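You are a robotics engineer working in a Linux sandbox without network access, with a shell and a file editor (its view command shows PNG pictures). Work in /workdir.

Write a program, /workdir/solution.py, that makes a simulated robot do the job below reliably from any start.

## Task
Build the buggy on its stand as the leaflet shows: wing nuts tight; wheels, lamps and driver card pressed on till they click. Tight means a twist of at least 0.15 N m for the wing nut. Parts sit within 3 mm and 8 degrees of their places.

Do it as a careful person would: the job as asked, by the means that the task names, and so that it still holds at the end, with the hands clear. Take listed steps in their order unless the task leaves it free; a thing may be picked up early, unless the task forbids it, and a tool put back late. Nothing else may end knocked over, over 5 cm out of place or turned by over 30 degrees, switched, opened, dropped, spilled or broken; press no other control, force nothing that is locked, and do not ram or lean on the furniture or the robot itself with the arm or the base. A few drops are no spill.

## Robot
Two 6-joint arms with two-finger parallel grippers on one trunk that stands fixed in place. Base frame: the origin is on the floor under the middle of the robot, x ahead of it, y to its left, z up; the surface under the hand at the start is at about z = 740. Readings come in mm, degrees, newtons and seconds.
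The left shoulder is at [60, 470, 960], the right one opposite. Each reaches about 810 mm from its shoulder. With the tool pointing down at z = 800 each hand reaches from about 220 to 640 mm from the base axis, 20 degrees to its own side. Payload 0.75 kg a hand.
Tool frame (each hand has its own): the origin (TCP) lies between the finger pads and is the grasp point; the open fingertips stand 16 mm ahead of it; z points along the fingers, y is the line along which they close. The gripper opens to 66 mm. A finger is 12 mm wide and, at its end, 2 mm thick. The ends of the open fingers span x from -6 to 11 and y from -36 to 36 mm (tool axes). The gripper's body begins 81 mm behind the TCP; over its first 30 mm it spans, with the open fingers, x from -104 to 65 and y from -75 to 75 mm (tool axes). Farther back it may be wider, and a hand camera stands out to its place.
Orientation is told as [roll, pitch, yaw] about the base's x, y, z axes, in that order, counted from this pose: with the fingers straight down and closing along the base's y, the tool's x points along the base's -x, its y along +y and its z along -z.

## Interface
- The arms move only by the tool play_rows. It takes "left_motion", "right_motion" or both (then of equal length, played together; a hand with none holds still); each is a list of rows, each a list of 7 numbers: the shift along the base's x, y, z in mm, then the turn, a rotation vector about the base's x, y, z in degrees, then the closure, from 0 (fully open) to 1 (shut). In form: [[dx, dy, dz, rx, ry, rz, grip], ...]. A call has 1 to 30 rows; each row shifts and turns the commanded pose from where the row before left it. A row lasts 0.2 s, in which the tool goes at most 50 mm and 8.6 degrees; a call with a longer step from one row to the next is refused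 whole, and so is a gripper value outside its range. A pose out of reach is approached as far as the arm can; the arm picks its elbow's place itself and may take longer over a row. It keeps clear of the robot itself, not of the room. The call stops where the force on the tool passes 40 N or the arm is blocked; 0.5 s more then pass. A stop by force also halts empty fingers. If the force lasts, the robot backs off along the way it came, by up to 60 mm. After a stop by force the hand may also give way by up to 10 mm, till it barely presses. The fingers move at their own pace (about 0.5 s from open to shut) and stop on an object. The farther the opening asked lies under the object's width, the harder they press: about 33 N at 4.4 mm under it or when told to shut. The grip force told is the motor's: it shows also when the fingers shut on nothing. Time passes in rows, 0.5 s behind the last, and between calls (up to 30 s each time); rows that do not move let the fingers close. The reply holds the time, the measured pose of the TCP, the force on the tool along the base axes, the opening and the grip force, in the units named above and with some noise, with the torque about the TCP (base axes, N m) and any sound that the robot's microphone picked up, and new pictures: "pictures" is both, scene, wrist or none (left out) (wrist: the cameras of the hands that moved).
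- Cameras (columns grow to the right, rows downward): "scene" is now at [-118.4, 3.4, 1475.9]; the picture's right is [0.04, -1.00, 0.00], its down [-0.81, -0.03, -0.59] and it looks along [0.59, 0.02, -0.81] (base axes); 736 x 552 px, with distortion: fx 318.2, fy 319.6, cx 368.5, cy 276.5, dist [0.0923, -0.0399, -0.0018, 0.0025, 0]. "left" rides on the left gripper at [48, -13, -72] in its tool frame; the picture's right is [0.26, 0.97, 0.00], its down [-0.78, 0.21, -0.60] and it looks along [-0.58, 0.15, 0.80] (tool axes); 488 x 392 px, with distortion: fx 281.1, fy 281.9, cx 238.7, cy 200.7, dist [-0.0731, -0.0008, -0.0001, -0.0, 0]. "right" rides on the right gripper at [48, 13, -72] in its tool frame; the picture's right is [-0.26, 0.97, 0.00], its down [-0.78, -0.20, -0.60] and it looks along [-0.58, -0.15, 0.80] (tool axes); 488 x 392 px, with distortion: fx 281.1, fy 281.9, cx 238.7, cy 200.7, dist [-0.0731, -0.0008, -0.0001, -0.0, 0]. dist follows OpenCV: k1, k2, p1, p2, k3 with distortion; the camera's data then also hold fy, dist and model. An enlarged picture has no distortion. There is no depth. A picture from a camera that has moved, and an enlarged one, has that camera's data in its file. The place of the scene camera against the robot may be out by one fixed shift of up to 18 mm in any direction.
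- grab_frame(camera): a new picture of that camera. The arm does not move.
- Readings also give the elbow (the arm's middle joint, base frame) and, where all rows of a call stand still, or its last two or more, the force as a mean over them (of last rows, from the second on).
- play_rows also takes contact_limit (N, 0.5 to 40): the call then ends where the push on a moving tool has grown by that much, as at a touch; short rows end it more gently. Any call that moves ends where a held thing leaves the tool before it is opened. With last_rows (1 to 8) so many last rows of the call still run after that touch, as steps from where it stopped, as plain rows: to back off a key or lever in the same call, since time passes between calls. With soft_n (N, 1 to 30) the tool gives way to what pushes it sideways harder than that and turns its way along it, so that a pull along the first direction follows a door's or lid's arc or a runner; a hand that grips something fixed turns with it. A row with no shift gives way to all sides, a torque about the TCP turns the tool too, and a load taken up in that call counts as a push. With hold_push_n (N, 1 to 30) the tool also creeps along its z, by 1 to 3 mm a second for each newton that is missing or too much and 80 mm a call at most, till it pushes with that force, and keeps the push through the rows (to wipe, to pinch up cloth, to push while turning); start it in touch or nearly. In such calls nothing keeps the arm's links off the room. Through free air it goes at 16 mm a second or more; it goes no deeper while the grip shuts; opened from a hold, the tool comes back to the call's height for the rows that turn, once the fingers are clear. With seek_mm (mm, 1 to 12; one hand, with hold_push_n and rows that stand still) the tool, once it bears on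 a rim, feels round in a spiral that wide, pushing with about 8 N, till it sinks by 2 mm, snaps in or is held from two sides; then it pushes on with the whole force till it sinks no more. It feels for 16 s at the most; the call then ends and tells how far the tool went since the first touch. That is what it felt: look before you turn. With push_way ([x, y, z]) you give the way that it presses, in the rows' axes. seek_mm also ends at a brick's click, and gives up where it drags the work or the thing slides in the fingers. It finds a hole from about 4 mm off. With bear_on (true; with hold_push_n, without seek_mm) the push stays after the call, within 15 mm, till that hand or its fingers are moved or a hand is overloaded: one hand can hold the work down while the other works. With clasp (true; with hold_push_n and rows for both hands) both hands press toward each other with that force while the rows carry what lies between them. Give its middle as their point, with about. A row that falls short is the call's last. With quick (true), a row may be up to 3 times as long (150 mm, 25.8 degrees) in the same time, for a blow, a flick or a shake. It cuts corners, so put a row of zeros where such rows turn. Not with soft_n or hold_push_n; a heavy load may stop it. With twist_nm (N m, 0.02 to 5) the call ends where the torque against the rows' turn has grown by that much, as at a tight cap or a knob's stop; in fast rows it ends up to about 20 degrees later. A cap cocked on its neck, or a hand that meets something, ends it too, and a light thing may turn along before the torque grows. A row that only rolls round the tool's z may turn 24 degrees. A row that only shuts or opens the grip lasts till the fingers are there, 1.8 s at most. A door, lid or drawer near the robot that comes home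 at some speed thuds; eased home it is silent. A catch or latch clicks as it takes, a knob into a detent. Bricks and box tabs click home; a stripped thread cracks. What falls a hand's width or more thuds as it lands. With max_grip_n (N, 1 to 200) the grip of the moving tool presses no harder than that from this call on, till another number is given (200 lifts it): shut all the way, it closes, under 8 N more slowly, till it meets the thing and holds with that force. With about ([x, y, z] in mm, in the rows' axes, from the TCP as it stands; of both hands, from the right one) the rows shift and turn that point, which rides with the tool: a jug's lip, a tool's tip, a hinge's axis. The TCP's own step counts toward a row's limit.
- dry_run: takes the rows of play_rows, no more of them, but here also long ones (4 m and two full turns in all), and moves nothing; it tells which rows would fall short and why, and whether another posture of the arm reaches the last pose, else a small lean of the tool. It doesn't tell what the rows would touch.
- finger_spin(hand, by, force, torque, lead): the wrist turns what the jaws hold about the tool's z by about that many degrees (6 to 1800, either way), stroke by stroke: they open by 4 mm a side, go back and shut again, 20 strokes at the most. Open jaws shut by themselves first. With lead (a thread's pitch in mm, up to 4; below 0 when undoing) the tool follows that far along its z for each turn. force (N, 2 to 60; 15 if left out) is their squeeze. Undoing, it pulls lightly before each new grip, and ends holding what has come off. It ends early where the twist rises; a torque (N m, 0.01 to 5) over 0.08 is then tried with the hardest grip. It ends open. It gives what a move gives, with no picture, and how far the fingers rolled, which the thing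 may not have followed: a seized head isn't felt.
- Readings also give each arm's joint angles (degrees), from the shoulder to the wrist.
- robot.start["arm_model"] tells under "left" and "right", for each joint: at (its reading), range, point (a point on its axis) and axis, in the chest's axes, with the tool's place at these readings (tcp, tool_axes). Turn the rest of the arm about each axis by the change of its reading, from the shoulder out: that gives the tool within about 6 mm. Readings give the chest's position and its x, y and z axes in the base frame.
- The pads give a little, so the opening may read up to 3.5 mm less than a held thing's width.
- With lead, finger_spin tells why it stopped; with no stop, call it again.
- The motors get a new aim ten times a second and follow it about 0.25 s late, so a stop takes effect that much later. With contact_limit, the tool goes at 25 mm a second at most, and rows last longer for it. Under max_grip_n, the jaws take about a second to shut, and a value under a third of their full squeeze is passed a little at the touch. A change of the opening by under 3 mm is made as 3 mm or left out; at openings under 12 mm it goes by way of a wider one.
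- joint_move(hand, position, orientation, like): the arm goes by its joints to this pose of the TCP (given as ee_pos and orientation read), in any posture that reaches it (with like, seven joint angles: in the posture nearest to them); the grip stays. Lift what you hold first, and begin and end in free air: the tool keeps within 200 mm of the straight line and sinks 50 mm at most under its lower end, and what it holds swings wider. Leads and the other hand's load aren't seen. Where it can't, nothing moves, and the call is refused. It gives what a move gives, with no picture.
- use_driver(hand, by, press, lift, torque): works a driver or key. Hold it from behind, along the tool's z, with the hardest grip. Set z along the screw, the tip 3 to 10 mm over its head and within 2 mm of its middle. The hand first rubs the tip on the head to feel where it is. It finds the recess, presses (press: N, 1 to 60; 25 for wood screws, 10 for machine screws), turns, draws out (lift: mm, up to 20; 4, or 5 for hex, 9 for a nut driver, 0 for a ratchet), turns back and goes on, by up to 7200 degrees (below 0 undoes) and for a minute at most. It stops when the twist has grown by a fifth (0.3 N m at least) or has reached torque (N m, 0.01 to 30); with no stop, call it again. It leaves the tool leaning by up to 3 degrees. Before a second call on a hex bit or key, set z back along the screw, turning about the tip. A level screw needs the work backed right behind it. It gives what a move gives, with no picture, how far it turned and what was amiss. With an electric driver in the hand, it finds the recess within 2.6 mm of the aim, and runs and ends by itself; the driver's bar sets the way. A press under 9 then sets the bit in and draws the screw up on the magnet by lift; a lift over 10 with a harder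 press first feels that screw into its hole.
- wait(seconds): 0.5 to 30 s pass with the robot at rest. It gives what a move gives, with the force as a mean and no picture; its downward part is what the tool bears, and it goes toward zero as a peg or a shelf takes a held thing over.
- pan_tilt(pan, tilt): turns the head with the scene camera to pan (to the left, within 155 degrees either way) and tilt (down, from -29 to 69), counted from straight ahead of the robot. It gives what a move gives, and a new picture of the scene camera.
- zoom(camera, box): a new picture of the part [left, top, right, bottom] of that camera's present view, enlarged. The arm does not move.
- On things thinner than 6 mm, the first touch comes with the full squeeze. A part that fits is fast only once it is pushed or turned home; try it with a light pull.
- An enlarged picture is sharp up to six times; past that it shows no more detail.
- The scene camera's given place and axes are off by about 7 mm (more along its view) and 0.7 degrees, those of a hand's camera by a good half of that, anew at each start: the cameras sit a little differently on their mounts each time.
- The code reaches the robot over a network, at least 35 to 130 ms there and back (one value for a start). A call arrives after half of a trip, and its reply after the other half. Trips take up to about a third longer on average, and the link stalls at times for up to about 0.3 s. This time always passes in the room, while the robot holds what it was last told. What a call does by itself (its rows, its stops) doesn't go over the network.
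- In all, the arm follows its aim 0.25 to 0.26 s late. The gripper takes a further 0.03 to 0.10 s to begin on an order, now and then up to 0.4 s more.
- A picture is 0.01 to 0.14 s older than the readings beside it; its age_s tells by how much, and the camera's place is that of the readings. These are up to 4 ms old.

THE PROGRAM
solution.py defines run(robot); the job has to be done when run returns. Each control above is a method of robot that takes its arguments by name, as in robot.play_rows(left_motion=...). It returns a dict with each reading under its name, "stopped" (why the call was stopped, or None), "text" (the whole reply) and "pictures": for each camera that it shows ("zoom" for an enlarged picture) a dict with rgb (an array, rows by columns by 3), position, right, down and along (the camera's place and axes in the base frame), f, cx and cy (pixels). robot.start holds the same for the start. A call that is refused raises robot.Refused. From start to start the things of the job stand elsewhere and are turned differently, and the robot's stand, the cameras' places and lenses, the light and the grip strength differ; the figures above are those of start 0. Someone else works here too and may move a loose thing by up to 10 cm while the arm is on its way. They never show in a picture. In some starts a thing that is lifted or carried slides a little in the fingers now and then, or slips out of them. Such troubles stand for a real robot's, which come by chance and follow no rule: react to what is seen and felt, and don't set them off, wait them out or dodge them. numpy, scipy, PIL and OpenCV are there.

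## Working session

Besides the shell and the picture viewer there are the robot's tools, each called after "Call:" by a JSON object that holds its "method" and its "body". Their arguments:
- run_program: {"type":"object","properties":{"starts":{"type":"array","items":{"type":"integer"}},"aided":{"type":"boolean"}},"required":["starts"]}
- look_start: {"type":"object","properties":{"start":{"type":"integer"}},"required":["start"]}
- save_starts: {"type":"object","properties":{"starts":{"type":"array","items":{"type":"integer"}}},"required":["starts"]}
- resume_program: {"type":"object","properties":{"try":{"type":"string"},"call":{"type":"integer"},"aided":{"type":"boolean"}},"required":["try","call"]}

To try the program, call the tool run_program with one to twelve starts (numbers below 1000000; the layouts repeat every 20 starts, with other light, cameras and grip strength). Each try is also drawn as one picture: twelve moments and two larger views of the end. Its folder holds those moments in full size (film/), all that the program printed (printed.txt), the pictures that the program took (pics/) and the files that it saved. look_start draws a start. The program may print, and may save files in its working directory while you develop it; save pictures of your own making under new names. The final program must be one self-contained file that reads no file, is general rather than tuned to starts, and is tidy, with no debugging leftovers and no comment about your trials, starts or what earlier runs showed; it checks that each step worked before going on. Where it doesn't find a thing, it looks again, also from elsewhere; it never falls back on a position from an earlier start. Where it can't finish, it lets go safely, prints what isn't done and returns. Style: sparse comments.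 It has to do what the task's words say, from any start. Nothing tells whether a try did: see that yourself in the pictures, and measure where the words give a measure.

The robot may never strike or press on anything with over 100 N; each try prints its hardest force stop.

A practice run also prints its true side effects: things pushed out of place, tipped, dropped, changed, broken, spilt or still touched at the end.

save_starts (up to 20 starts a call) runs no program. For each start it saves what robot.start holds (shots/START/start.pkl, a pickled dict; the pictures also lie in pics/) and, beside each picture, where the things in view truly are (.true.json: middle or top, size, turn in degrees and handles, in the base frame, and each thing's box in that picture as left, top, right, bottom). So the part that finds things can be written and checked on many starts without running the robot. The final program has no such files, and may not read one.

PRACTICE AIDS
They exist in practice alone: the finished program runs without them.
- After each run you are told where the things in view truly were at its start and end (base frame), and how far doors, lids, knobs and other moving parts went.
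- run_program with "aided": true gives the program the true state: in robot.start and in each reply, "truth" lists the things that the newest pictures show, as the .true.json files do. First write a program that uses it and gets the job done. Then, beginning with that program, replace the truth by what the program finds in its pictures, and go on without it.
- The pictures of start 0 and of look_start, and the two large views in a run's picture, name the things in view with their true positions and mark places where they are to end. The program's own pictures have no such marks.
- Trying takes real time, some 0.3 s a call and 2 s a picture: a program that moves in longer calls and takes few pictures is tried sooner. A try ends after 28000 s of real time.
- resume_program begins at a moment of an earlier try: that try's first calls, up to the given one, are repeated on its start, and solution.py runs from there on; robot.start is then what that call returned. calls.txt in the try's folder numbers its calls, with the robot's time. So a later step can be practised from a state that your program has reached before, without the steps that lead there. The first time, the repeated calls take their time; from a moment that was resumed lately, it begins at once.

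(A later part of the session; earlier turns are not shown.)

```bash
cd /workdir && cat src/10_math.py src/20_solids.py src/30_vision.py
```

```text
import math

import cv2
import numpy as np
from scipy.optimize import linprog, nnls
from scipy.spatial.transform import Rotation

X, Y, Z = np.eye(3)
RAD = math.pi / 180
DOWN = np.diag([-1.0, 1.0, -1.0])


def vec(*a):
    return np.array(a, float)


def norm(v):
    return float(np.linalg.norm(v))


def unit(v):
    return v / max(norm(v), 1e-12)


def rot(v):
    return cv2.Rodrigues(np.asarray(v, float) * RAD)[0]


def rotvec(R):
    v = vec(R[2, 1] - R[1, 2], R[0, 2] - R[2, 0], R[1, 0] - R[0, 1])
    a = math.atan2(norm(v), R[0, 0] + R[1, 1] + R[2, 2] - 1)
    return unit(v) * a / RAD if a < 3 else Rotation.from_matrix(R).as_rotvec(degrees=True)


def angle(a, b):
    return math.degrees(math.acos(min(1.0, max(-1.0, float(unit(a) @ unit(b))))))


def pose(p=(0, 0, 0), R=None):
    T = np.eye(4)
    T[:3, 3] = p
    if R is not None:
        T[:3, :3] = R
    return T


def inv(T):
    return pose(-T[:3, :3].T @ T[:3, 3], T[:3, :3].T)


def apply(T, P):
    return np.asarray(P, float) @ T[:3, :3].T + T[:3, 3]


def shifted(T, d):
    return pose(T[:3, 3] + d, T[:3, :3])


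def motion(d, about):
    """Rigid motion by shift d[:3] and turn d[3:] about a point."""
    R = rot(d[3:])
    return pose(about + d[:3] - R @ about, R)


def between(A, B, about=None):
    """The shift and turn that take pose A to pose B."""
    about = A[:3, 3] if about is None else about
    M = B @ inv(A)
    return np.r_[apply(M, about) - about, rotvec(M[:3, :3])]


def spread(shift, turn, R=np.eye(3)):
    """Square root of a pose covariance, from deviations along the axes of R."""
    L = np.zeros((6, 6))
    L[:3, :3] = R * (np.ones(3) * shift)
    L[3:, 3:] = R * (np.ones(3) * turn)
    return L
# ---------------------------------------------------------------- solids

class Solid:
    """A convex solid lofted through rings of points."""

    def __init__(self, rings, colour, curved=False, trust=1.0):
        V = np.array(rings, float)
        K, N = V.shape[:2]
        self.points, self.colour, self.trust = V.reshape(-1, 3), vec(*colour), trust
        self.centre = (self.points.min(0) + self.points.max(0)) / 2
        self.radius = np.linalg.norm(self.points - self.centre, axis=1).max()
        W = np.roll(V, -1, 1)
        n = np.cross(W[1:] - V[:-1], V[1:] - W[:-1]).reshape(-1, 3)
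        on = np.r_[V[:-1].reshape(-1, 3), V[0, :1], V[-1, :1]]
        n = np.r_[n, [np.cross(V[k], W[k]).sum(0) for k in (0, -1)]]
        n /= np.linalg.norm(n, axis=1)[:, None]
        n *= np.sign(((on - self.points.mean(0)) * n).sum(1))[:, None]
        self.n, self.d = n, (n * on).sum(1)
        side = np.arange((K - 1) * N).reshape(K - 1, N)
        caps = np.full((1, N), (K - 1) * N)
        self.a = np.r_[V.reshape(-1, 3), V[:-1].reshape(-1, 3)]
        self.b = np.r_[W.reshape(-1, 3), V[1:].reshape(-1, 3)]
        self.n1 = n[np.r_[np.r_[caps, side].ravel(), side.ravel()]]
        self.n2 = n[np.r_[np.r_[side, caps + 1].ravel(), np.roll(side, 1, 1).ravel()]]
        self.smooth = np.full(len(self.a), curved)
        self.smooth[:N] = self.smooth[(K - 1) * N:K * N] = False


AXES = {'x': [2, 0, 1], 'y': [0, 2, 1], 'z': [0, 1, 2]}


def prism(outline, lo, hi, colour, axis='z', **kw):
    return Solid([np.c_[outline, np.full(len(outline), h)][:, AXES[axis]] for h in (lo, hi)], colour, **kw)


def box(x0, x1, y0, y1, z0, z1, colour, **kw):
    return prism([(x0, y0), (x1, y0), (x1, y1), (x0, y1)], z0, z1, colour, **kw)


def lathe(at, profile, colour, axis='z', sides=20, **kw):
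    t = np.arange(sides) * 2 * math.pi / sides
    grow = 2 / (1 + math.cos(math.pi / sides))
    rings = [np.c_[at[0] + grow * r * np.cos(t), at[1] + grow * r * np.sin(t), np.full(sides, h)] for r, h in profile]
    return Solid([ring[:, AXES[axis]] for ring in rings], colour, curved=True, **kw)


def rod(at, r, lo, hi, colour, axis='z', **kw):
    return lathe(at, [(r, lo), (r, hi)], colour, axis, **kw)


def skin(solid, gap):
    """Points all over a solid that has two rings."""
    low, high = np.split(solid.points, 2)
    points = []
    for t in np.linspace(0, 1, int(np.linalg.norm(high - low, axis=1).max() / gap) + 2):
        ring = low + (high - low) * t
        for size in np.linspace(1, 0, int(solid.radius / 2 / gap) + 2 if t in (0, 1) else 1):
            loop = ring.mean(0) + (ring - ring.mean(0)) * size
            for a, b in zip(loop, np.roll(loop, -1, 0)):
                points.append(np.linspace(a, b, int(norm(b - a) / gap) + 1, endpoint=False))
    points = np.concatenate(points)
    return points[np.unique(np.rint(points / gap * 3), axis=0, return_index=True)[1]]


class Shape:
    """Convex solids, and lines drawn on level ground, in one frame."""

    def __init__(self, solids, lines=(), shiny=False):
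        self.solids, self.shiny = solids, shiny
        self.centres = np.array([s.centre for s in solids])
        self.radii = np.array([s.radius for s in solids])
        self.points = np.concatenate([s.points for s in solids])
        self.los, self.his = [np.array([f(s.points, 0) for s in solids]) for f in (np.min, np.max)]
        self.lo, self.hi = self.los.min(0), self.his.max(0)
        self.centre = (self.lo + self.hi) / 2
        self.radius = np.linalg.norm(self.points - self.centre, axis=1).max()
        cols = [np.concatenate([getattr(s, k) for s in solids]) for k in ('a', 'b', 'n1', 'n2', 'smooth')]
        cols.append(np.concatenate([np.full(len(s.a), s.trust) for s in solids]))
        cols.append(np.zeros(len(cols[0]), bool))
        if len(lines):
            L, m = np.array(lines, float), len(lines)
            up = np.tile(Z, (m, 1))
            more = [L[:, 0], L[:, 1], up, up, np.zeros(m, bool), np.ones(m), np.ones(m, bool)]
            cols = [np.concatenate(c) for c in zip(cols, more)]
        a, b = cols[:2]
        cuts = np.ceil(np.linalg.norm(b - a, axis=1) / 16 + 1e-9).astype(int) * (cols[5] > 0)
        i = np.repeat(np.arange(len(a)), cuts)
        k = np.arange(len(i)) - np.repeat(np.cumsum(cuts) - cuts, cuts)
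        step = (b - a)[i] / cuts[i, None]
        self.source, self.span = i, np.c_[k, k + 1] / cuts[i, None]
        self.a, self.b = a[i] + step * k[:, None], a[i] + step * (k[:, None] + 1)
        self.n1, self.n2, self.smooth, self.trust, self.line = [c[i] for c in cols[2:]]


def cast(things, origin, rays, shade=0.34):
    """Distance, shaded colour and index of the first thing that each unit ray meets."""
    dist = np.full(len(rays), np.inf)
    colour = np.full((len(rays), 3), 128.0)
    who = np.full(len(rays), -1)
    for k, (shape, T) in enumerate(things):
        R = T[:3, :3]
        o, D = (origin - T[:3, 3]) @ R, rays @ R
        c = shape.centre - o
        near = np.nonzero(c @ c - np.maximum(D @ c, 0) ** 2 < shape.radius ** 2)[0]
        if not len(near):
            continue
        C = shape.centres - o
        close = (C * C).sum(1) - np.maximum(D[near] @ C.T, 0) ** 2 < shape.radii ** 2
        for j in np.nonzero(close.any(0))[0]:
            s, i = shape.solids[j], near[close[:, j]]
            slope = D[i] @ s.n.T
            slope[slope == 0] = 1e-12
            t = (s.d - s.n @ o) / slope
            entry = np.where(slope < 0, t, -np.inf)
            face = entry.argmax(1)
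            t_in = entry[np.arange(len(i)), face]
            hit = (t_in < np.where(slope > 0, t, np.inf).min(1)) & (t_in > 0) & (t_in < dist[i])
            i = i[hit]
            dist[i], who[i] = t_in[hit], k
            colour[i] = s.colour * (1 - shade + shade * np.maximum(s.n[face[hit]] @ R[2], 0))[:, None]
    return dist, colour, who
# ---------------------------------------------------------------- vision

# Brightness counts for less than hue, so that shadows make weak edges.
TONE = np.array([[0.29, 0.29, 0.29], [0.71, 0.0, -0.71], [-0.41, 0.82, -0.41]])
BLACK = 14.0


def camera_pose(pic):
    u, _, vt = np.linalg.svd(np.array([pic['right'], pic['down'], pic['along']], float).T)
    return pose(pic['position'], u @ vt)


class View:
    """A picture without distortion, and the pose T of its camera."""

    def __init__(self, pic, T=None):
        rgb = np.ascontiguousarray(pic['rgb'])
        self.h, self.w = rgb.shape[:2]
        self.f, self.c = float(pic['f']), vec(pic['cx'], pic['cy'])
        self.valid = np.ones((self.h, self.w), np.uint8)
        if pic.get('dist') is not None:
            K = np.array([[self.f, 0, self.c[0]], [0, pic.get('fy', self.f), self.c[1]], [0, 0, 1]])
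            new = np.array([[self.f, 0, self.c[0]], [0, self.f, self.c[1]], [0, 0, 1]])
            maps = cv2.initUndistortRectifyMap(K, vec(*pic['dist']), None, new, (self.w, self.h), cv2.CV_32FC1)
            rgb = cv2.remap(rgb, *maps, cv2.INTER_CUBIC, borderMode=cv2.BORDER_REPLICATE)
            self.valid = cv2.remap(self.valid, *maps, cv2.INTER_NEAREST)
        self.rgb = rgb
        self.smooth = cv2.GaussianBlur(rgb.astype(np.float32), (0, 0), 0.8)
        self.T = camera_pose(pic) if T is None else T

    def project(self, P):
        Q = (np.asarray(P, float) - self.T[:3, 3]) @ self.T[:3, :3]
        return Q[..., :2] * self.f / np.maximum(Q[..., 2:], 1e-3) + self.c, Q[..., 2]

    def rays(self, uv):
        D = np.c_[(np.atleast_2d(uv) - self.c) / self.f, np.ones(len(np.atleast_2d(uv)))]
        return D / np.linalg.norm(D, axis=1)[:, None] @ self.T[:3, :3].T

    def on_level(self, uv, z):
        D = self.rays(uv)
        return self.T[:3, 3] + D * ((z - self.T[2, 3]) / D[:, 2])[:, None]

    def inside(self, uv, margin=0):
        return ((uv >= margin) & (uv <= vec(self.w, self.h) - 1 - margin)).all(-1)

    def sample(self, uv):
        uv = np.asarray(uv, np.float32)
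        return cv2.remap(self.smooth, uv[..., 0], uv[..., 1], cv2.INTER_LINEAR, borderMode=cv2.BORDER_REPLICATE)


class Edges:
    """Visible edge points of the movers in a view, and how well each fits at every sideways offset."""

    def __init__(self, view, movers, others, reach, count):
        self.view, self.n = view, 0
        eye = view.T[:3, 3]
        rows = []
        for k, (s, T) in enumerate(movers):
            to = apply(inv(T), eye) - s.a
            f1, f2 = (to * s.n1).sum(1) > 0, (to * s.n2).sum(1) > 0
            i = np.nonzero(np.where(s.smooth, f1 != f2, f1 | f2))[0]
            rows.append(np.c_[apply(T, s.a[i]), apply(T, s.b[i]), s.trust[i], s.line[i], np.full(len(i), k), i])
        E = np.concatenate(rows)
        (ua, za), (ub, zb) = view.project(E[:, :3]), view.project(E[:, 3:6])
        keep = (za > 15) & (zb > 15) & (view.inside(ua) | view.inside(ub) | view.inside((ua + ub) / 2))
        E, along = E[keep], (ub - ua)[keep]
        length = np.linalg.norm(along, axis=1)
        share = length * np.where(E[:, 7], 0.5, 1.0)
        if share.sum() < 30:
            return
        ends = np.cumsum(share)
        gap = max(2.5, ends[-1] / (2 * count))
        at = np.arange(gap / 2, ends[-1], gap)
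        i = np.searchsorted(ends, at)
        part = 1 - (ends[i] - at) / share[i]
        E, tangent = E[i], along[i] / length[i, None]
        P = E[:, :3] + (E[:, 3:6] - E[:, :3]) * part[:, None]
        uv, depth = view.project(P)
        normal = tangent[:, ::-1] * (1, -1)
        line = E[:, 7] > 0
        off = np.where(line, 3.0, 1.3)[:, None] * normal
        dist, colour, who = cast(movers + others, eye, view.rays(np.r_[uv, uv - off, uv + off]))
        n = len(P)
        tone = np.log(colour + BLACK) @ TONE.T
        expect = tone[2 * n:] - tone[n:2 * n]
        strength = np.linalg.norm(expect, axis=1)
        own = (who[n:2 * n] == E[:, 8]) | (who[2 * n:] == E[:, 8])
        shiny = np.array([s.shiny for s, _ in movers])[E[:, 8].astype(int)]
        keep = view.inside(uv, 3) & own & (dist[:n] > np.linalg.norm(P - eye, axis=1) - 0.4)
        keep &= np.where(line, (strength < 0.05) & (depth < 2.2 * view.f), (strength > 0.1) | shiny)
        keep[keep] = view.valid[uv[keep, 1].astype(int), uv[keep, 0].astype(int)] > 0
        self.n = int(keep.sum())
        if not self.n:
            return
        self.P, self.uv, self.normal, self.line = P[keep], uv[keep], normal[keep], line[keep]
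        self.owner, self.edge, self.part = E[keep, 8].astype(int), E[keep, 9].astype(int), part[keep]
        self.reach = reach
        self.shiny = shiny[keep]
        strength[keep] = np.where(self.shiny, np.where(who[n:2 * n] == who[2 * n:], 0.4, 0.55)[keep], strength[keep])
        self.weight = E[keep, 6] * np.where(self.line, 0.8, np.minimum(1, strength[keep] / 0.55) ** 2)
        self.rate(tangent[keep], expect[keep], strength[keep], depth[keep])

    def rate(self, tangent, expect, strength, depth):
        steps = np.arange(-self.reach - 4, self.reach + 5)
        grid = self.uv[:, None] + steps[:, None] * self.normal[:, None]
        rgb = sum(self.view.sample(grid + t * tangent[:, None]) for t in (-1.5, 0, 1.5)) / 3 + BLACK
        way = expect / np.maximum(strength, 1e-6)[:, None]
        log = np.log(rgb)
        jump = (log[:, 6:-2] - log[:, 2:-6]) @ TONE.T
        good = np.einsum('nsc,nc->ns', jump, way)
        size = np.linalg.norm(jump, axis=2) + 1e-6
        score = np.minimum(1, np.maximum(good, 0) / np.clip(0.45 * strength, 0.1, 0.5)[:, None]) * (good / size) ** 2
        mix = (way @ TONE)[:, None] / (rgb[:, 6:-2] + rgb[:, 2:-6])
        d = rgb[:, 2:] - rgb[:, :-2]
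        left, mid, right = [(d[:, 2 + j:d.shape[1] - 4 + j] * mix).sum(2) for j in range(3)]
        if self.shiny.any():
            # Bare metal may look bright or dark.
            score[self.shiny] = np.minimum(1, size[self.shiny] / 0.4)
            slope = np.linalg.norm((d / (rgb[:, 2:] + rgb[:, :-2]) ** 0.5)[self.shiny] @ TONE.T, axis=2)
            left[self.shiny], mid[self.shiny], right[self.shiny] = [slope[:, 2 + j:slope.shape[1] - 4 + j] for j in range(3)]
        if self.line.any():
            grey = log[self.line] @ vec(0.45, 0.4, 0.15)
            m = grey.shape[1]
            wide = (self.view.f / depth[self.line] > 3)[:, None]
            rise = np.where(wide, grey[:, 4:-4] - np.maximum(grey[:, :-8], grey[:, 8:]),
                            grey[:, 4:-4] - np.maximum(grey[:, 2:-6], grey[:, 6:-2]))
            score[self.line] = np.clip((rise - 0.008) / 0.04, 0, 1)
            left[self.line], mid[self.line], right[self.line] = [grey[:, 3 + j:m - 5 + j] for j in range(3)]
        peak = (mid >= left) & (mid > right) & self.view.inside(grid[:, 4:-4], 1)
        self.score = np.where(peak, score, 0).astype(np.float32)
        self.offset = steps[4:-4] + np.clip(0.5 * (right - left) / np.maximum(2 * mid - left - right, 1e-9), -0.5, 0.5)

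    def slopes(self):
        """Sideways picture motion of each point, in pixels for a shift along the world's axes."""
        v = self.view
        Q = (self.P - v.T[:3, 3]) @ v.T[:3, :3]
        return np.c_[self.normal, -(self.normal * Q[:, :2]).sum(1) / Q[:, 2]] * (v.f / Q[:, 2:]) @ v.T[:3, :3].T

    def jacobian(self, about):
        g = self.slopes()
        return np.c_[g, np.cross(self.P - about, g) * RAD]


def search(score, weight, J, start, rng):
    """The best of many guesses z (in prior deviations) for edges that move by J (z - start)."""
    reach = score.shape[1] // 2
    rows = np.arange(len(J))[:, None] * (2 * reach + 3)
    scale = np.sqrt((J ** 2).sum(1) @ weight / weight.sum())
    best, size = start[None], np.eye(6)
    _, sv, vt = np.linalg.svd(J * np.sqrt(weight / weight.sum())[:, None], full_matrices=False)
    for blur, guesses in ((max(scale / 4, 1.5), 1500), (max(scale / 8, 1.2), 900), (max(scale / 16, 1.0), 900), (1.0, 600)):
        k = np.exp(-0.5 * (np.arange(-reach, reach + 1)[:, None] - np.arange(-reach, reach + 1)) ** 2 / blur ** 2)
        soft = np.minimum(score @ k.astype(np.float32), 1)
        soft = np.pad((soft - soft.mean(1, keepdims=True)) * weight[:, None].astype(np.float32), ((0, 0), (1, 1))).ravel()
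        for _ in range(2):
            z = np.r_[best, best[rng.integers(len(best), size=guesses)] + rng.normal(size=(guesses, 6)) @ size]
            at = np.clip(np.rint(J @ (z - start).T), -reach - 1, reach + 1).astype(int) + reach + 1
            value = soft[rows + at].sum(0) / weight.sum() - 0.004 * (z ** 2).sum(1)
            best = z[np.argsort(-value)[:12]]
            size = np.minimum(0.7, 0.8 * blur / np.maximum(sv, 1e-9))[:, None] * vt
    return best[0]


class Fit:
    def __init__(self, M, quality=0.0, points=0, cov=None):
        self.M, self.quality, self.points, self.cov = M, quality, points, cov


def track(views, movers, others, about, prior, count=500, wide=True, z=np.zeros(6)):
    """The motion M of the movers that best lays their edges on the views; prior is a covariance root."""
    rng = np.random.default_rng(0)
    fit = Fit(np.eye(4), cov=prior @ prior.T)
    for stage in range(0 if wide else 1, 3):
        d = prior @ z
        M = motion(d, about)
        moved = [(s, M @ T) for s, T in movers]
        reach = 6
        if stage == 0:
            eye = views[0].T[:3, 3]
            far = max(40.0, min(norm(apply(T, s.centre) - eye) for s, T in movers))
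            arm = min(max(norm(apply(T, s.centre) - about) + s.radius for s, T in movers), far)
            sway = np.abs(prior[:3]).max() + np.abs(prior[3:]).max() * RAD * arm
            reach = int(np.clip(3 * sway * max(v.f for v in views) / far, 8, 90))
        found = [e for e in (Edges(v, moved, others, reach, count) for v in views) if e.n]
        if sum(e.n for e in found) < 12:
            return fit
        J = np.concatenate([e.jacobian(about + d[:3]) for e in found]) @ prior
        score, offset, weight = [np.concatenate([getattr(e, k) for e in found]) for k in ('score', 'offset', 'weight')]
        start = z.copy()
        if stage == 0:
            z = search(score, weight, J, start, rng)
        rows = np.arange(len(J))
        for width in ((3.0, 2.0, 1.5), (2.5, 1.5, 1.0, 1.0), (1.2, 0.9, 0.8))[stage]:
            miss = offset - (J @ (z - start))[:, None]
            pull = score * np.exp(-0.5 * (miss / width) ** 2)
            pick = pull.argmax(1)
            w = pull[rows, pick] * weight
            # Errors of neighbouring points are alike, so many points count as few.
            w = w * min(1.0, 60 / max(w.sum(), 1e-6)) / 0.6 ** 2
            H = J.T @ (J * w[:, None]) + np.eye(6)
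            z = z + np.linalg.solve(H, J.T @ (w * miss[rows, pick]) - z)
        met = (score * np.exp(-0.5 * (miss / 1.5) ** 2)).max(1)
        fit = Fit(motion(prior @ z, about), float(met @ weight / weight.sum()), float(weight.sum()),
                  prior @ np.linalg.inv(H) @ prior.T)
    return fit
```

```bash
cd /workdir && cat src/40_models.py src/45_hand.py
```

```text
# ---------------------------------------------------------------- the kit
# Lengths are in mm. The world frame is the board's: origin on the middle of the mat, x away from the robot.

BLUE, TAN, DARK, TYRE, RED = (65, 100, 150), (190, 170, 120), (58, 58, 64), (48, 46, 46), (130, 36, 42)
YELLOW, STEEL, WHITE, TEAL = (218, 172, 38), (125, 128, 133), (210, 208, 202), (64, 136, 141)
GREEN, AMBER, GREY, HOLE = (55, 120, 75), (215, 118, 30), (92, 92, 98), (18, 20, 24)
GOLD, PINK, TABLE, GRIPPER = (225, 185, 70), (130, 100, 112), (122, 122, 124), (40, 40, 43)
MAT, TABLE_Z, MAT_HEIGHT = vec(170, 420), -9.0, 749.0
MAST_HOLDER = vec(116.2, -341, 0)
BOTH = (1, -1)


def walls(x, y, hx, hy, wx, wy, h, colour):
    return [box(x - hx, x + hx, y - hy, y - hy + wy, 0, h, colour), box(x - hx, x + hx, y + hy - wy, y + hy, 0, h, colour),
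            box(x - hx, x - hx + wx, y - hy + wy, y + hy - wy, 0, h, colour),
            box(x + hx - wx, x + hx, y - hy + wy, y + hy - wy, 0, h, colour)]


def block(x, y, hx, hy, z0, z1, colour, **kw):
    return box(x - hx, x + hx, y - hy, y + hy, z0, z1, colour, **kw)


def rounded(x0, x1, hy, z0, z1, c, colour):
    def ring(i, z):
        a, b, y, k = x0 + i, x1 - i, hy - i, c - 0.586 * i
        return [(a + k, -y, z), (b - k, -y, z), (b, k - y, z), (b, y - k, z), (b - k, y, z), (a + k, y, z), (a, y - k, z),
                (a, k - y, z)]
    solid = Solid([ring(c, z0), ring(0, z0 + c), ring(0, z1 - c), ring(c, z1)], colour)
    solid.smooth[:] = True
    return solid


def make_board():
    solids = [block(0, 0, *MAT, -0.3, 0, BLUE), block(0, 0, *MAT, TABLE_Z, -0.3, TAN, trust=0.1),
              box(-220, 500, -700, 680, -40, TABLE_Z, TABLE, trust=0), rod(MAST_HOLDER, 10, 0, 15.7, TAN)]
    for s in BOTH:
        solids += [block(20.3 + s * 109.2, 0, 3.6, 20, 0, 20, TAN), block(20.3, s * 49.3, 20, 2.9, 0, 20, TAN),
                   block(35.6 + s * 3.5, -351.2, 2, 17, 0, 7.7, TAN), block(18.3, 341.3 + s * 25.1, 48.3, 3, 0, 8, TAN)]
        solids += [block(x + s * 16, y, 1.7, 11, 0, 5, TAN, trust=0.2) for x in (-102, -12) for y in (134.2, -134.2)]
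    return Shape(solids, [[(x, -400, 0), (x, 400, 0)] for x in range(-160, 161, 20)] +
                 [[(-160, y, 0), (160, y, 0)] for y in range(-400, 401, 20)])


def make_chassis():
    solids = [block(0, 0, 105.2, 46, -4, 0, TAN), rod((91.9, 0), 8, 0, 15, DARK), rod((91.9, 0), 4.4, 15, 15.02, HOLE)]
    solids += walls(-18.15, 0, 4.8, 18.8, 3.3, 2, 7.7, (250, 248, 240)) + walls(15.1, 0, 11.85, 16.3, 2.5, 2.5, 9.85, DARK)
    for a in BOTH:
        solids += [block(a * 55.5, 0, 5.8, 17.9, 0, 21.5, DARK), rod((a * 55.5, 0), 2.5, 21.5, 39, STEEL, sides=12, trust=0.5),
                   rod((-94.7, a * 30), 2.45, 0, 18.5, (110, 110, 110), sides=12, trust=0.5)]
        for b in BOTH:
            solids += walls(a * 41.85, b * 33.2, 34.95, 12.65, 2.6, 2.6, 5.6, DARK)
            solids.append(rod((a * 55.5, b * 13.55), 2, 21.5, 28, STEEL, sides=12, trust=0.2))
    return Shape(solids)


BOARD, CHASSIS = make_board(), make_chassis()
ON_STAND = pose((20.3, 0, 21))


def turns(axis, step, span=360):
    return [rot(axis * a) for a in np.arange(0, span, step)]


class Kind:
    """A type of part.

    rests: the ways it lies on a flat, of which the first `steady` are fit to set it down in.
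    pinches: (point, closing axis, width, how far the fingertips pass the point).
    twins: turns that leave it the same.
    keys: the points that have to line up with its seat.
    """

    def __init__(self, name, solids, rests, steady, pinches, twins=(np.eye(3),), axis=None, keys=((0, 0, 0),)):
        self.name, self.steady, self.pinches, self.axis = name, steady, pinches, axis
        self.shape = Shape(solids, shiny=all(tuple(s.colour) == STEEL for s in solids))
        self.twins, self.keys = np.array([pose(R=R) for R in twins]), vec(*keys)
        self.outline = skin(box(*np.c_[self.shape.lo, self.shape.hi].ravel(), DARK), 6)
        self.rests = [pose(-(R @ solids[0].centre) * (1, 1, 0) - Z * (self.shape.points @ R[2]).min(), R) for R in rests]

    def turn(self, A, B):
        """The least angle between two poses of such a part."""
        trace = np.einsum('ij,nji->n', A[:3, :3].T @ B[:3, :3], self.twins[:, :3, :3]).max()
        return math.degrees(math.acos(np.clip((trace - 1) / 2, -1, 1)))


def make_motor():
    t = np.linspace(-1, 1, 5) * math.asin(0.77)
    can = [(10 * s * math.sin(a), 10 * s * math.cos(a)) for s in BOTH for a in t]
    solids = [rounded(-10.9, 26, 9.35, -11.2, 11.2, 1.2, YELLOW), box(42.7, 46.1, -8.3, 8.3, -10.2, 10.2, WHITE, trust=0.4),
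              prism(can, 26, 45, (138, 152, 162), 'x', curved=True, trust=0.4),
              prism(can, 45, 50.2, (150, 154, 156), 'x', curved=True, trust=0.4),
              rod((0, 0), 4.5, 50.2, 52.4, (150, 154, 156), 'x', sides=12, trust=0.3),
              rod((0, 0), 4.2, 9.35, 14.5, (180, 135, 20), 'y', sides=16),
              lathe((0, 0), [(2.7, 14.5), (2.7, 22), (2, 23.2)], (195, 190, 190), 'y', sides=12)]
    pinches = [((x, 0, z), Y, 18.7, 0) for x, h in ((13, 2), (20, 2), (21, 5.5), (-6, 6.5)) for z in (-h, h)]
    pinches += [((35.5, 0, 0), Y, 15.4, 1), ((18, 0, 0), Z, 22.4, 2)]
    return Kind('motor', solids, [np.eye(3), rot(X * 180), rot(X * 90), rot(Y * -90), rot(X * -55), rot(X * -125)], 3, pinches,
                keys=[(-10, 0, 0), (46, 0, 0)])


def make_plank(name, hx, hy, hz, holes, colour):
    solids = [block(0, 0, hx, hy, -hz, hz, colour)] + [rod((0, y), r, -hz - 0.02, hz + 0.02, HOLE, sides=16) for y, r in holes]
    pinches = [((0, y, 0), X, 2 * hx, 1.5) for y in (0, 8, -8, 20, -20, 32, -32)] + [((0, 0, 0), Z, 2 * hz, 1.5)]
    pinches += [((0, y, 0), unit(vec(hx, 0, z)), 2 * math.hypot(hx, hz), 2.5) for y in (0, 8, -8) for z in (-hz, hz)]
    return Kind(name, solids, [np.eye(3), rot(Y * 90)], 2, pinches, [np.eye(3), rot(X * 180), rot(Y * 180), rot(Z * 180)],
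                keys=[(0, y, 0) for y, _ in holes[-2:]])


def make_nut():
    wing = [(5, 1.2), (7, 1.2), (14, 7.2), (14, 15), (10.2, 16), (4.2, 7.2)]
    solids = [rod((0, 0), 5.8, 0, 7.2, STEEL, sides=16), rod((0, 0), 2.8, -0.02, 7.22, STEEL, sides=16)]
    solids += [prism([(s * x, z) for x, z in wing], -1.2, 1.2, STEEL, 'y') for s in BOTH]
    rests = [np.eye(3), rot(X * 90), rot(X * 113), rot(Y * 130.6)]
    return Kind('wing nut', solids, rests, 2, [((0, 0, 10.5), X, 28, 0.7), ((0, 0, 4.5), Y, 11.2, 0.5)], turns(Z, 180))


def make_wheel():
    solids = [rod((0, 0), 6.8, -8.9, 8.8, RED, 'y', sides=16), rod((0, 0), 22.4, 5.5, 8.9, RED, 'y', sides=32),
              rod((0, 0), 3.2, -8.92, -8.8, (60, 18, 20), 'y', sides=12, trust=0.5)]
    for k in range(12):
        t = (k + np.linspace(0, 1, 4)) * 30 * RAD
        arc = np.c_[np.cos(t), np.sin(t)]
        solids.append(prism(np.r_[arc * 26.05, arc[[3, 0]] * 22.3], -7.8, 7.8, TYRE, 'y', curved=True))
    return Kind('wheel', solids, [rot(X * -90), np.eye(3), rot(X * 87)], 1, [((0, 0, 0), X, 52, 4)], turns(Y, 15), axis=Y)


def make_lamp():
    solids = [rod((0, 0), 7, 0, 8.9, (198, 196, 192)),
              lathe((0, 0), [(6.9, 8.9), (6.8, 12), (5.3, 15), (3.1, 17), (1, 17.8)], AMBER, sides=16)]
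    return Kind('lamp', solids, [np.eye(3), rot(Y * 90)], 2, [((0, 0, 7.5), Y, 14, 1.5)], turns(Z, 15), axis=Z)


def make_card():
    solids = [block(0, 0, 0.8, 15.1, 0, 42.2, GREEN), block(0, 0, 6, 9.2, 22.5, 40.5, (66, 66, 72))]
    solids += [block(0, (k - 2.5) * 4.7, 0.83, 1.4, 1, 9.3, GOLD, trust=0.5) for k in range(6)]
    pinches = [((0, 0, 31.5), X, 12, 1.5), ((0, 0, 31.5), Y, 30.2, 1), ((0, 0, 22), Y, 30.2, 1)]
    return Kind('driver card', solids, [rot(Y * 90), rot(Y * 103), rot(X * 90)], 1, pinches, turns(Z, 180),
                keys=[(0, 15, 0), (0, -15, 0)])


def make_battery():
    solids = [rounded(-8.7, 8.7, 13.1, 0, 44.8, 0.6, (32, 40, 54)), block(0, 0, 8.73, 12.5, 30.4, 44, (40, 130, 85)),
              block(0, 0, 8.1, 13.13, 30.4, 44, (40, 130, 85), trust=0.3)]
    solids += [rod((0, s * 6.5), 3.4, 44.8, 48, (100, 100, 105), sides=12, trust=0.3) for s in BOTH]
    pinches = [((0, 0, z), axis, width, 1) for z in (24, 36) for axis, width in ((X, 17.4), (Y, 26.2))]
    return Kind('battery', solids, [np.eye(3), rot(Y * 90), rot(X * 90)], 3, pinches, turns(Z, 180),
                keys=[(0, 13, 0), (0, -13, 0)])


def make_mast():
    solids = [rod((0, 0), 4, 0, 104.5, (135, 122, 92), sides=16), rod((0, 0), 4.05, 82, 102, PINK, sides=16, trust=0.4),
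              box(4, 30, -0.5, 0.5, 82, 102, PINK)]
    pinches = [((0, 0, z), R @ X, 8, 3) for z in (36, 66) for R in turns(Z, 15, 180)] + [((0, 0, 66), X, 8, 1.5)]
    return Kind('flag mast', solids, [rot(X * 90), rot(X * -90), np.eye(3)], 2, pinches)


MOTOR, NUT, WHEEL, LAMP = make_motor(), make_nut(), make_wheel(), make_lamp()
CARD, BATTERY, MAST = make_card(), make_battery(), make_mast()
BAR = make_plank('clamp bar', 8, 42, 3, [(0, 3), (13.55, 2.65), (-13.55, 2.65)], TEAL)
BUMPER = make_plank('bumper', 9, 46, 6, [(30, 3.15), (-30, 3.15)], GREY)


class Seat:
    """Where a part belongs on the chassis: it enters along `way` and goes in by `travel`."""

    def __init__(self, name, kind, at, travel, R=None, way=-Z, click=False, drop=0.0, room=0.5):
        self.name, self.kind, self.T, self.travel, self.way, self.click = name, kind, pose(at, R), travel, way, click
        self.drop, self.room = drop, room
        self.part, self.fast = None, False


def make_seats():
    """The seats in the leaflet's order."""
    ends, sides = {1: 'rear', -1: 'front'}, {1: 'left', -1: 'right'}
    corners = [(a, b, f'{ends[a]} {sides[b]}') for a in BOTH for b in BOTH]
    seats = [Seat(f'{name} motor', MOTOR, (a * 62.6, b * 33.2, 11.2), 5.6, np.diag([-a, b, -a * b]), room=1.2) for a, b, name in corners]
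    seats += [Seat(f'{ends[a]} clamp bar', BAR, (a * 55.5, 0, 25.4), 16.6) for a in BOTH]
    seats += [Seat(f'{ends[a]} wing nut', NUT, (a * 55.5, 0, 28.4), 10.6, drop=6) for a in BOTH]
    seats += [Seat(f'{name} wheel', WHEEL, (a * 62.6, b * 56.8, 11.2), 8.5, np.diag([b, b, 1]), -b * Y, True)
              for a, b, name in corners]
    seats.append(Seat('bumper', BUMPER, (-94.7, 0, 6), 18.5, drop=8))
    seats += [Seat(f'{sides[b]} lamp', LAMP, (-94.7, b * 30, 12), 6.5, click=True) for b in BOTH]
    return seats + [Seat('driver card', CARD, (-18.15, 0, 0), 7.7, click=True), Seat('battery', BATTERY, (15.1, 0, 0), 9.85),
                    Seat('flag mast', MAST, (91.9, 0, 0), 15)]
# ---------------------------------------------------------------- gripper and arm geometry

TIP = vec(4.2, 0, 16)
WIDE = 66.0
LENS = vec(48, 0, -72)
UPPER, FORE, HAND, CROOK = math.hypot(59.55, 300), 300.0, 199.75, math.degrees(math.atan2(59.55, 300))
STIFFNESS = vec(1.38, 4.6, 4.0, 1.36, 0.645, 0.55)  # N m for a degree
LIMITS = np.array([[-175, 175], [-104, 70], [2, 178], [-175, 175], [10, 126], [-175, 175]], float)


def make_finger(s):
    blade = Solid([[(-0.9, 0, 16), (9.2, 0, 16), (9.2, s * 1.5, 16), (-0.9, s * 1.5, 16)],
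                   [(-19.6, s * 5.2, -33), (18.4, s * 5.2, -33), (18.4, s * 23.5, -33), (-19.6, s * 23.5, -33)]], GRIPPER)
    blade.smooth[:] = True
    bulge = [(-19.9, -33), (18.4, -33), (27, -40), (31, -48), (27, -57), (-24, -57), (-29, -48)]
    return Shape([blade, prism(bulge, s * 5, s * 29, GRIPPER, 'y', trust=0), box(-22, 21, s * 6, s * 28, -74, -57, GRIPPER, trust=0)])


FINGERS = {s: make_finger(s) for s in BOTH}
PALM = Shape([box(-22, 20, -75, 75, -102, -73, GRIPPER), box(-33, 20, -60, 60, -102, -90, GRIPPER),
              box(38, 68, -28, 28, -96, -66, GRIPPER), box(18, 60, -22, 22, -120, -90, GRIPPER),
              box(-38, 18, -20, 20, -134, -100, GRIPPER), box(-115, -38, -24, 24, -140, -93, GRIPPER),
              box(-28, 28, -36, 36, -230, -134, GRIPPER)])
FINGER_SKIN = np.concatenate([skin(s, gap) for s, gap in zip(FINGERS[1].solids, (3.5, 9, 12))])
PALM_SKIN = np.concatenate([skin(s, 14) for s in PALM.solids])


def hand_points(opening):
    one = FINGER_SKIN + Y * opening / 2
    return np.r_[one, one * (1, -1, 1), PALM_SKIN]


# The farther from the fingertips, the less well a point's place is known.
HAND_SLACK = np.clip((10 - hand_points(0)[:, 2]) * 0.055, 0, 7)


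def finger_things(T, opening):
    return [(FINGERS[s], T @ pose(s * Y * opening / 2)) for s in BOTH]


def clearance(points, things, slack=0.0, enough=8.0):
    """The least distance from the points, less their slack, to the things; no more than `enough`."""
    least, reach = enough, enough + np.max(slack)
    slack = np.broadcast_to(slack, len(points))
    lo, hi = points.min(0) - reach, points.max(0) + reach
    for shape, T in things:
        c = apply(T, shape.centre)
        if norm(c - np.clip(c, lo, hi)) > shape.radius:
            continue
        P = (points - T[:3, 3]) @ T[:3, :3]
        near = ((P > shape.lo - reach) & (P < shape.hi + reach)).all(1)
        if not near.any():
            continue
        P, give = P[near], slack[near]
        for j in np.nonzero(((shape.los < P.max(0) + reach) & (shape.his > P.min(0) - reach)).all(1))[0]:
            s = shape.solids[j]
            least = min(least, ((P @ s.n.T - s.d).max(1) - give).min())
    return float(least)


def about_z(a):
    c, s = math.cos(a * RAD), math.sin(a * RAD)
    return np.array([[c, -s, 0], [s, c, 0], [0, 0, 1]])


def about_y(a):
    c, s = math.cos(a * RAD), math.sin(a * RAD)
    return np.array([[c, 0, s], [0, 1, 0], [-s, 0, c]])


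def forward(side, q):
    """The tool's pose in the base frame, and its Jacobian about the TCP for degrees."""
    shoulder = vec(60, 470 * side, 960)
    A = about_z(-side * q[0])
    B = A @ about_y(q[1])
    C = B @ about_y(q[2])
    D = C @ about_z(-side * q[3])
    R = D @ about_y(q[4]) @ about_z(-side * q[5])
    elbow = shoulder + B @ vec(59.55, 0, 300)
    wrist = elbow + C[:, 2] * FORE
    tcp = wrist + R[:, 2] * HAND
    axes = np.array([-side * Z, A[:, 1], A[:, 1], -side * C[:, 2], D[:, 1], -side * R[:, 2]])
    levers = tcp - np.array([shoulder, shoulder, elbow, wrist, wrist, wrist])
    return pose(tcp, R), np.c_[np.cross(axes, levers) * RAD, axes].T


def inverse(side, T):
    """Joint angles for one or many tool poses in the base frame, and the wrist's distance from the shoulder."""
    R = T[..., :3, :3]
    W = T[..., :3, 3] - R[..., 2] * HAND - vec(60, 470 * side, 960)
    d = np.linalg.norm(W, axis=-1)
    az, dip = np.arctan2(W[..., 1], W[..., 0]), np.arccos(W[..., 2] / d)
    a = np.arccos(np.clip((UPPER ** 2 + d ** 2 - FORE ** 2) / (2 * UPPER * d), -1, 1))
    b = np.arccos(np.clip((FORE ** 2 + d ** 2 - UPPER ** 2) / (2 * FORE * d), -1, 1))
    ca, sa, cb, sb = [v[..., None] for v in (np.cos(az), np.sin(az), np.cos(dip + b), np.sin(dip + b))]
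    u, v, w = ca * R[..., 0, :] + sa * R[..., 1, :], ca * R[..., 1, :] - sa * R[..., 0, :], R[..., 2, :]
    u, w = cb * u - sb * w, sb * u + cb * w
    q = [-side * az, dip - a - CROOK * RAD, a + b + CROOK * RAD, -side * np.arctan2(v[..., 2], u[..., 2]),
         np.arccos(np.clip(w[..., 2], -1, 1)), -side * np.arctan2(w[..., 1], -w[..., 0])]
    return np.stack(q, -1) / RAD, d


def within(q, d, margin=0.0, reach=603.0):
    return ((q >= LIMITS[:, 0] + margin) & (q <= LIMITS[:, 1] - margin)).all(-1) & (d < reach)
```

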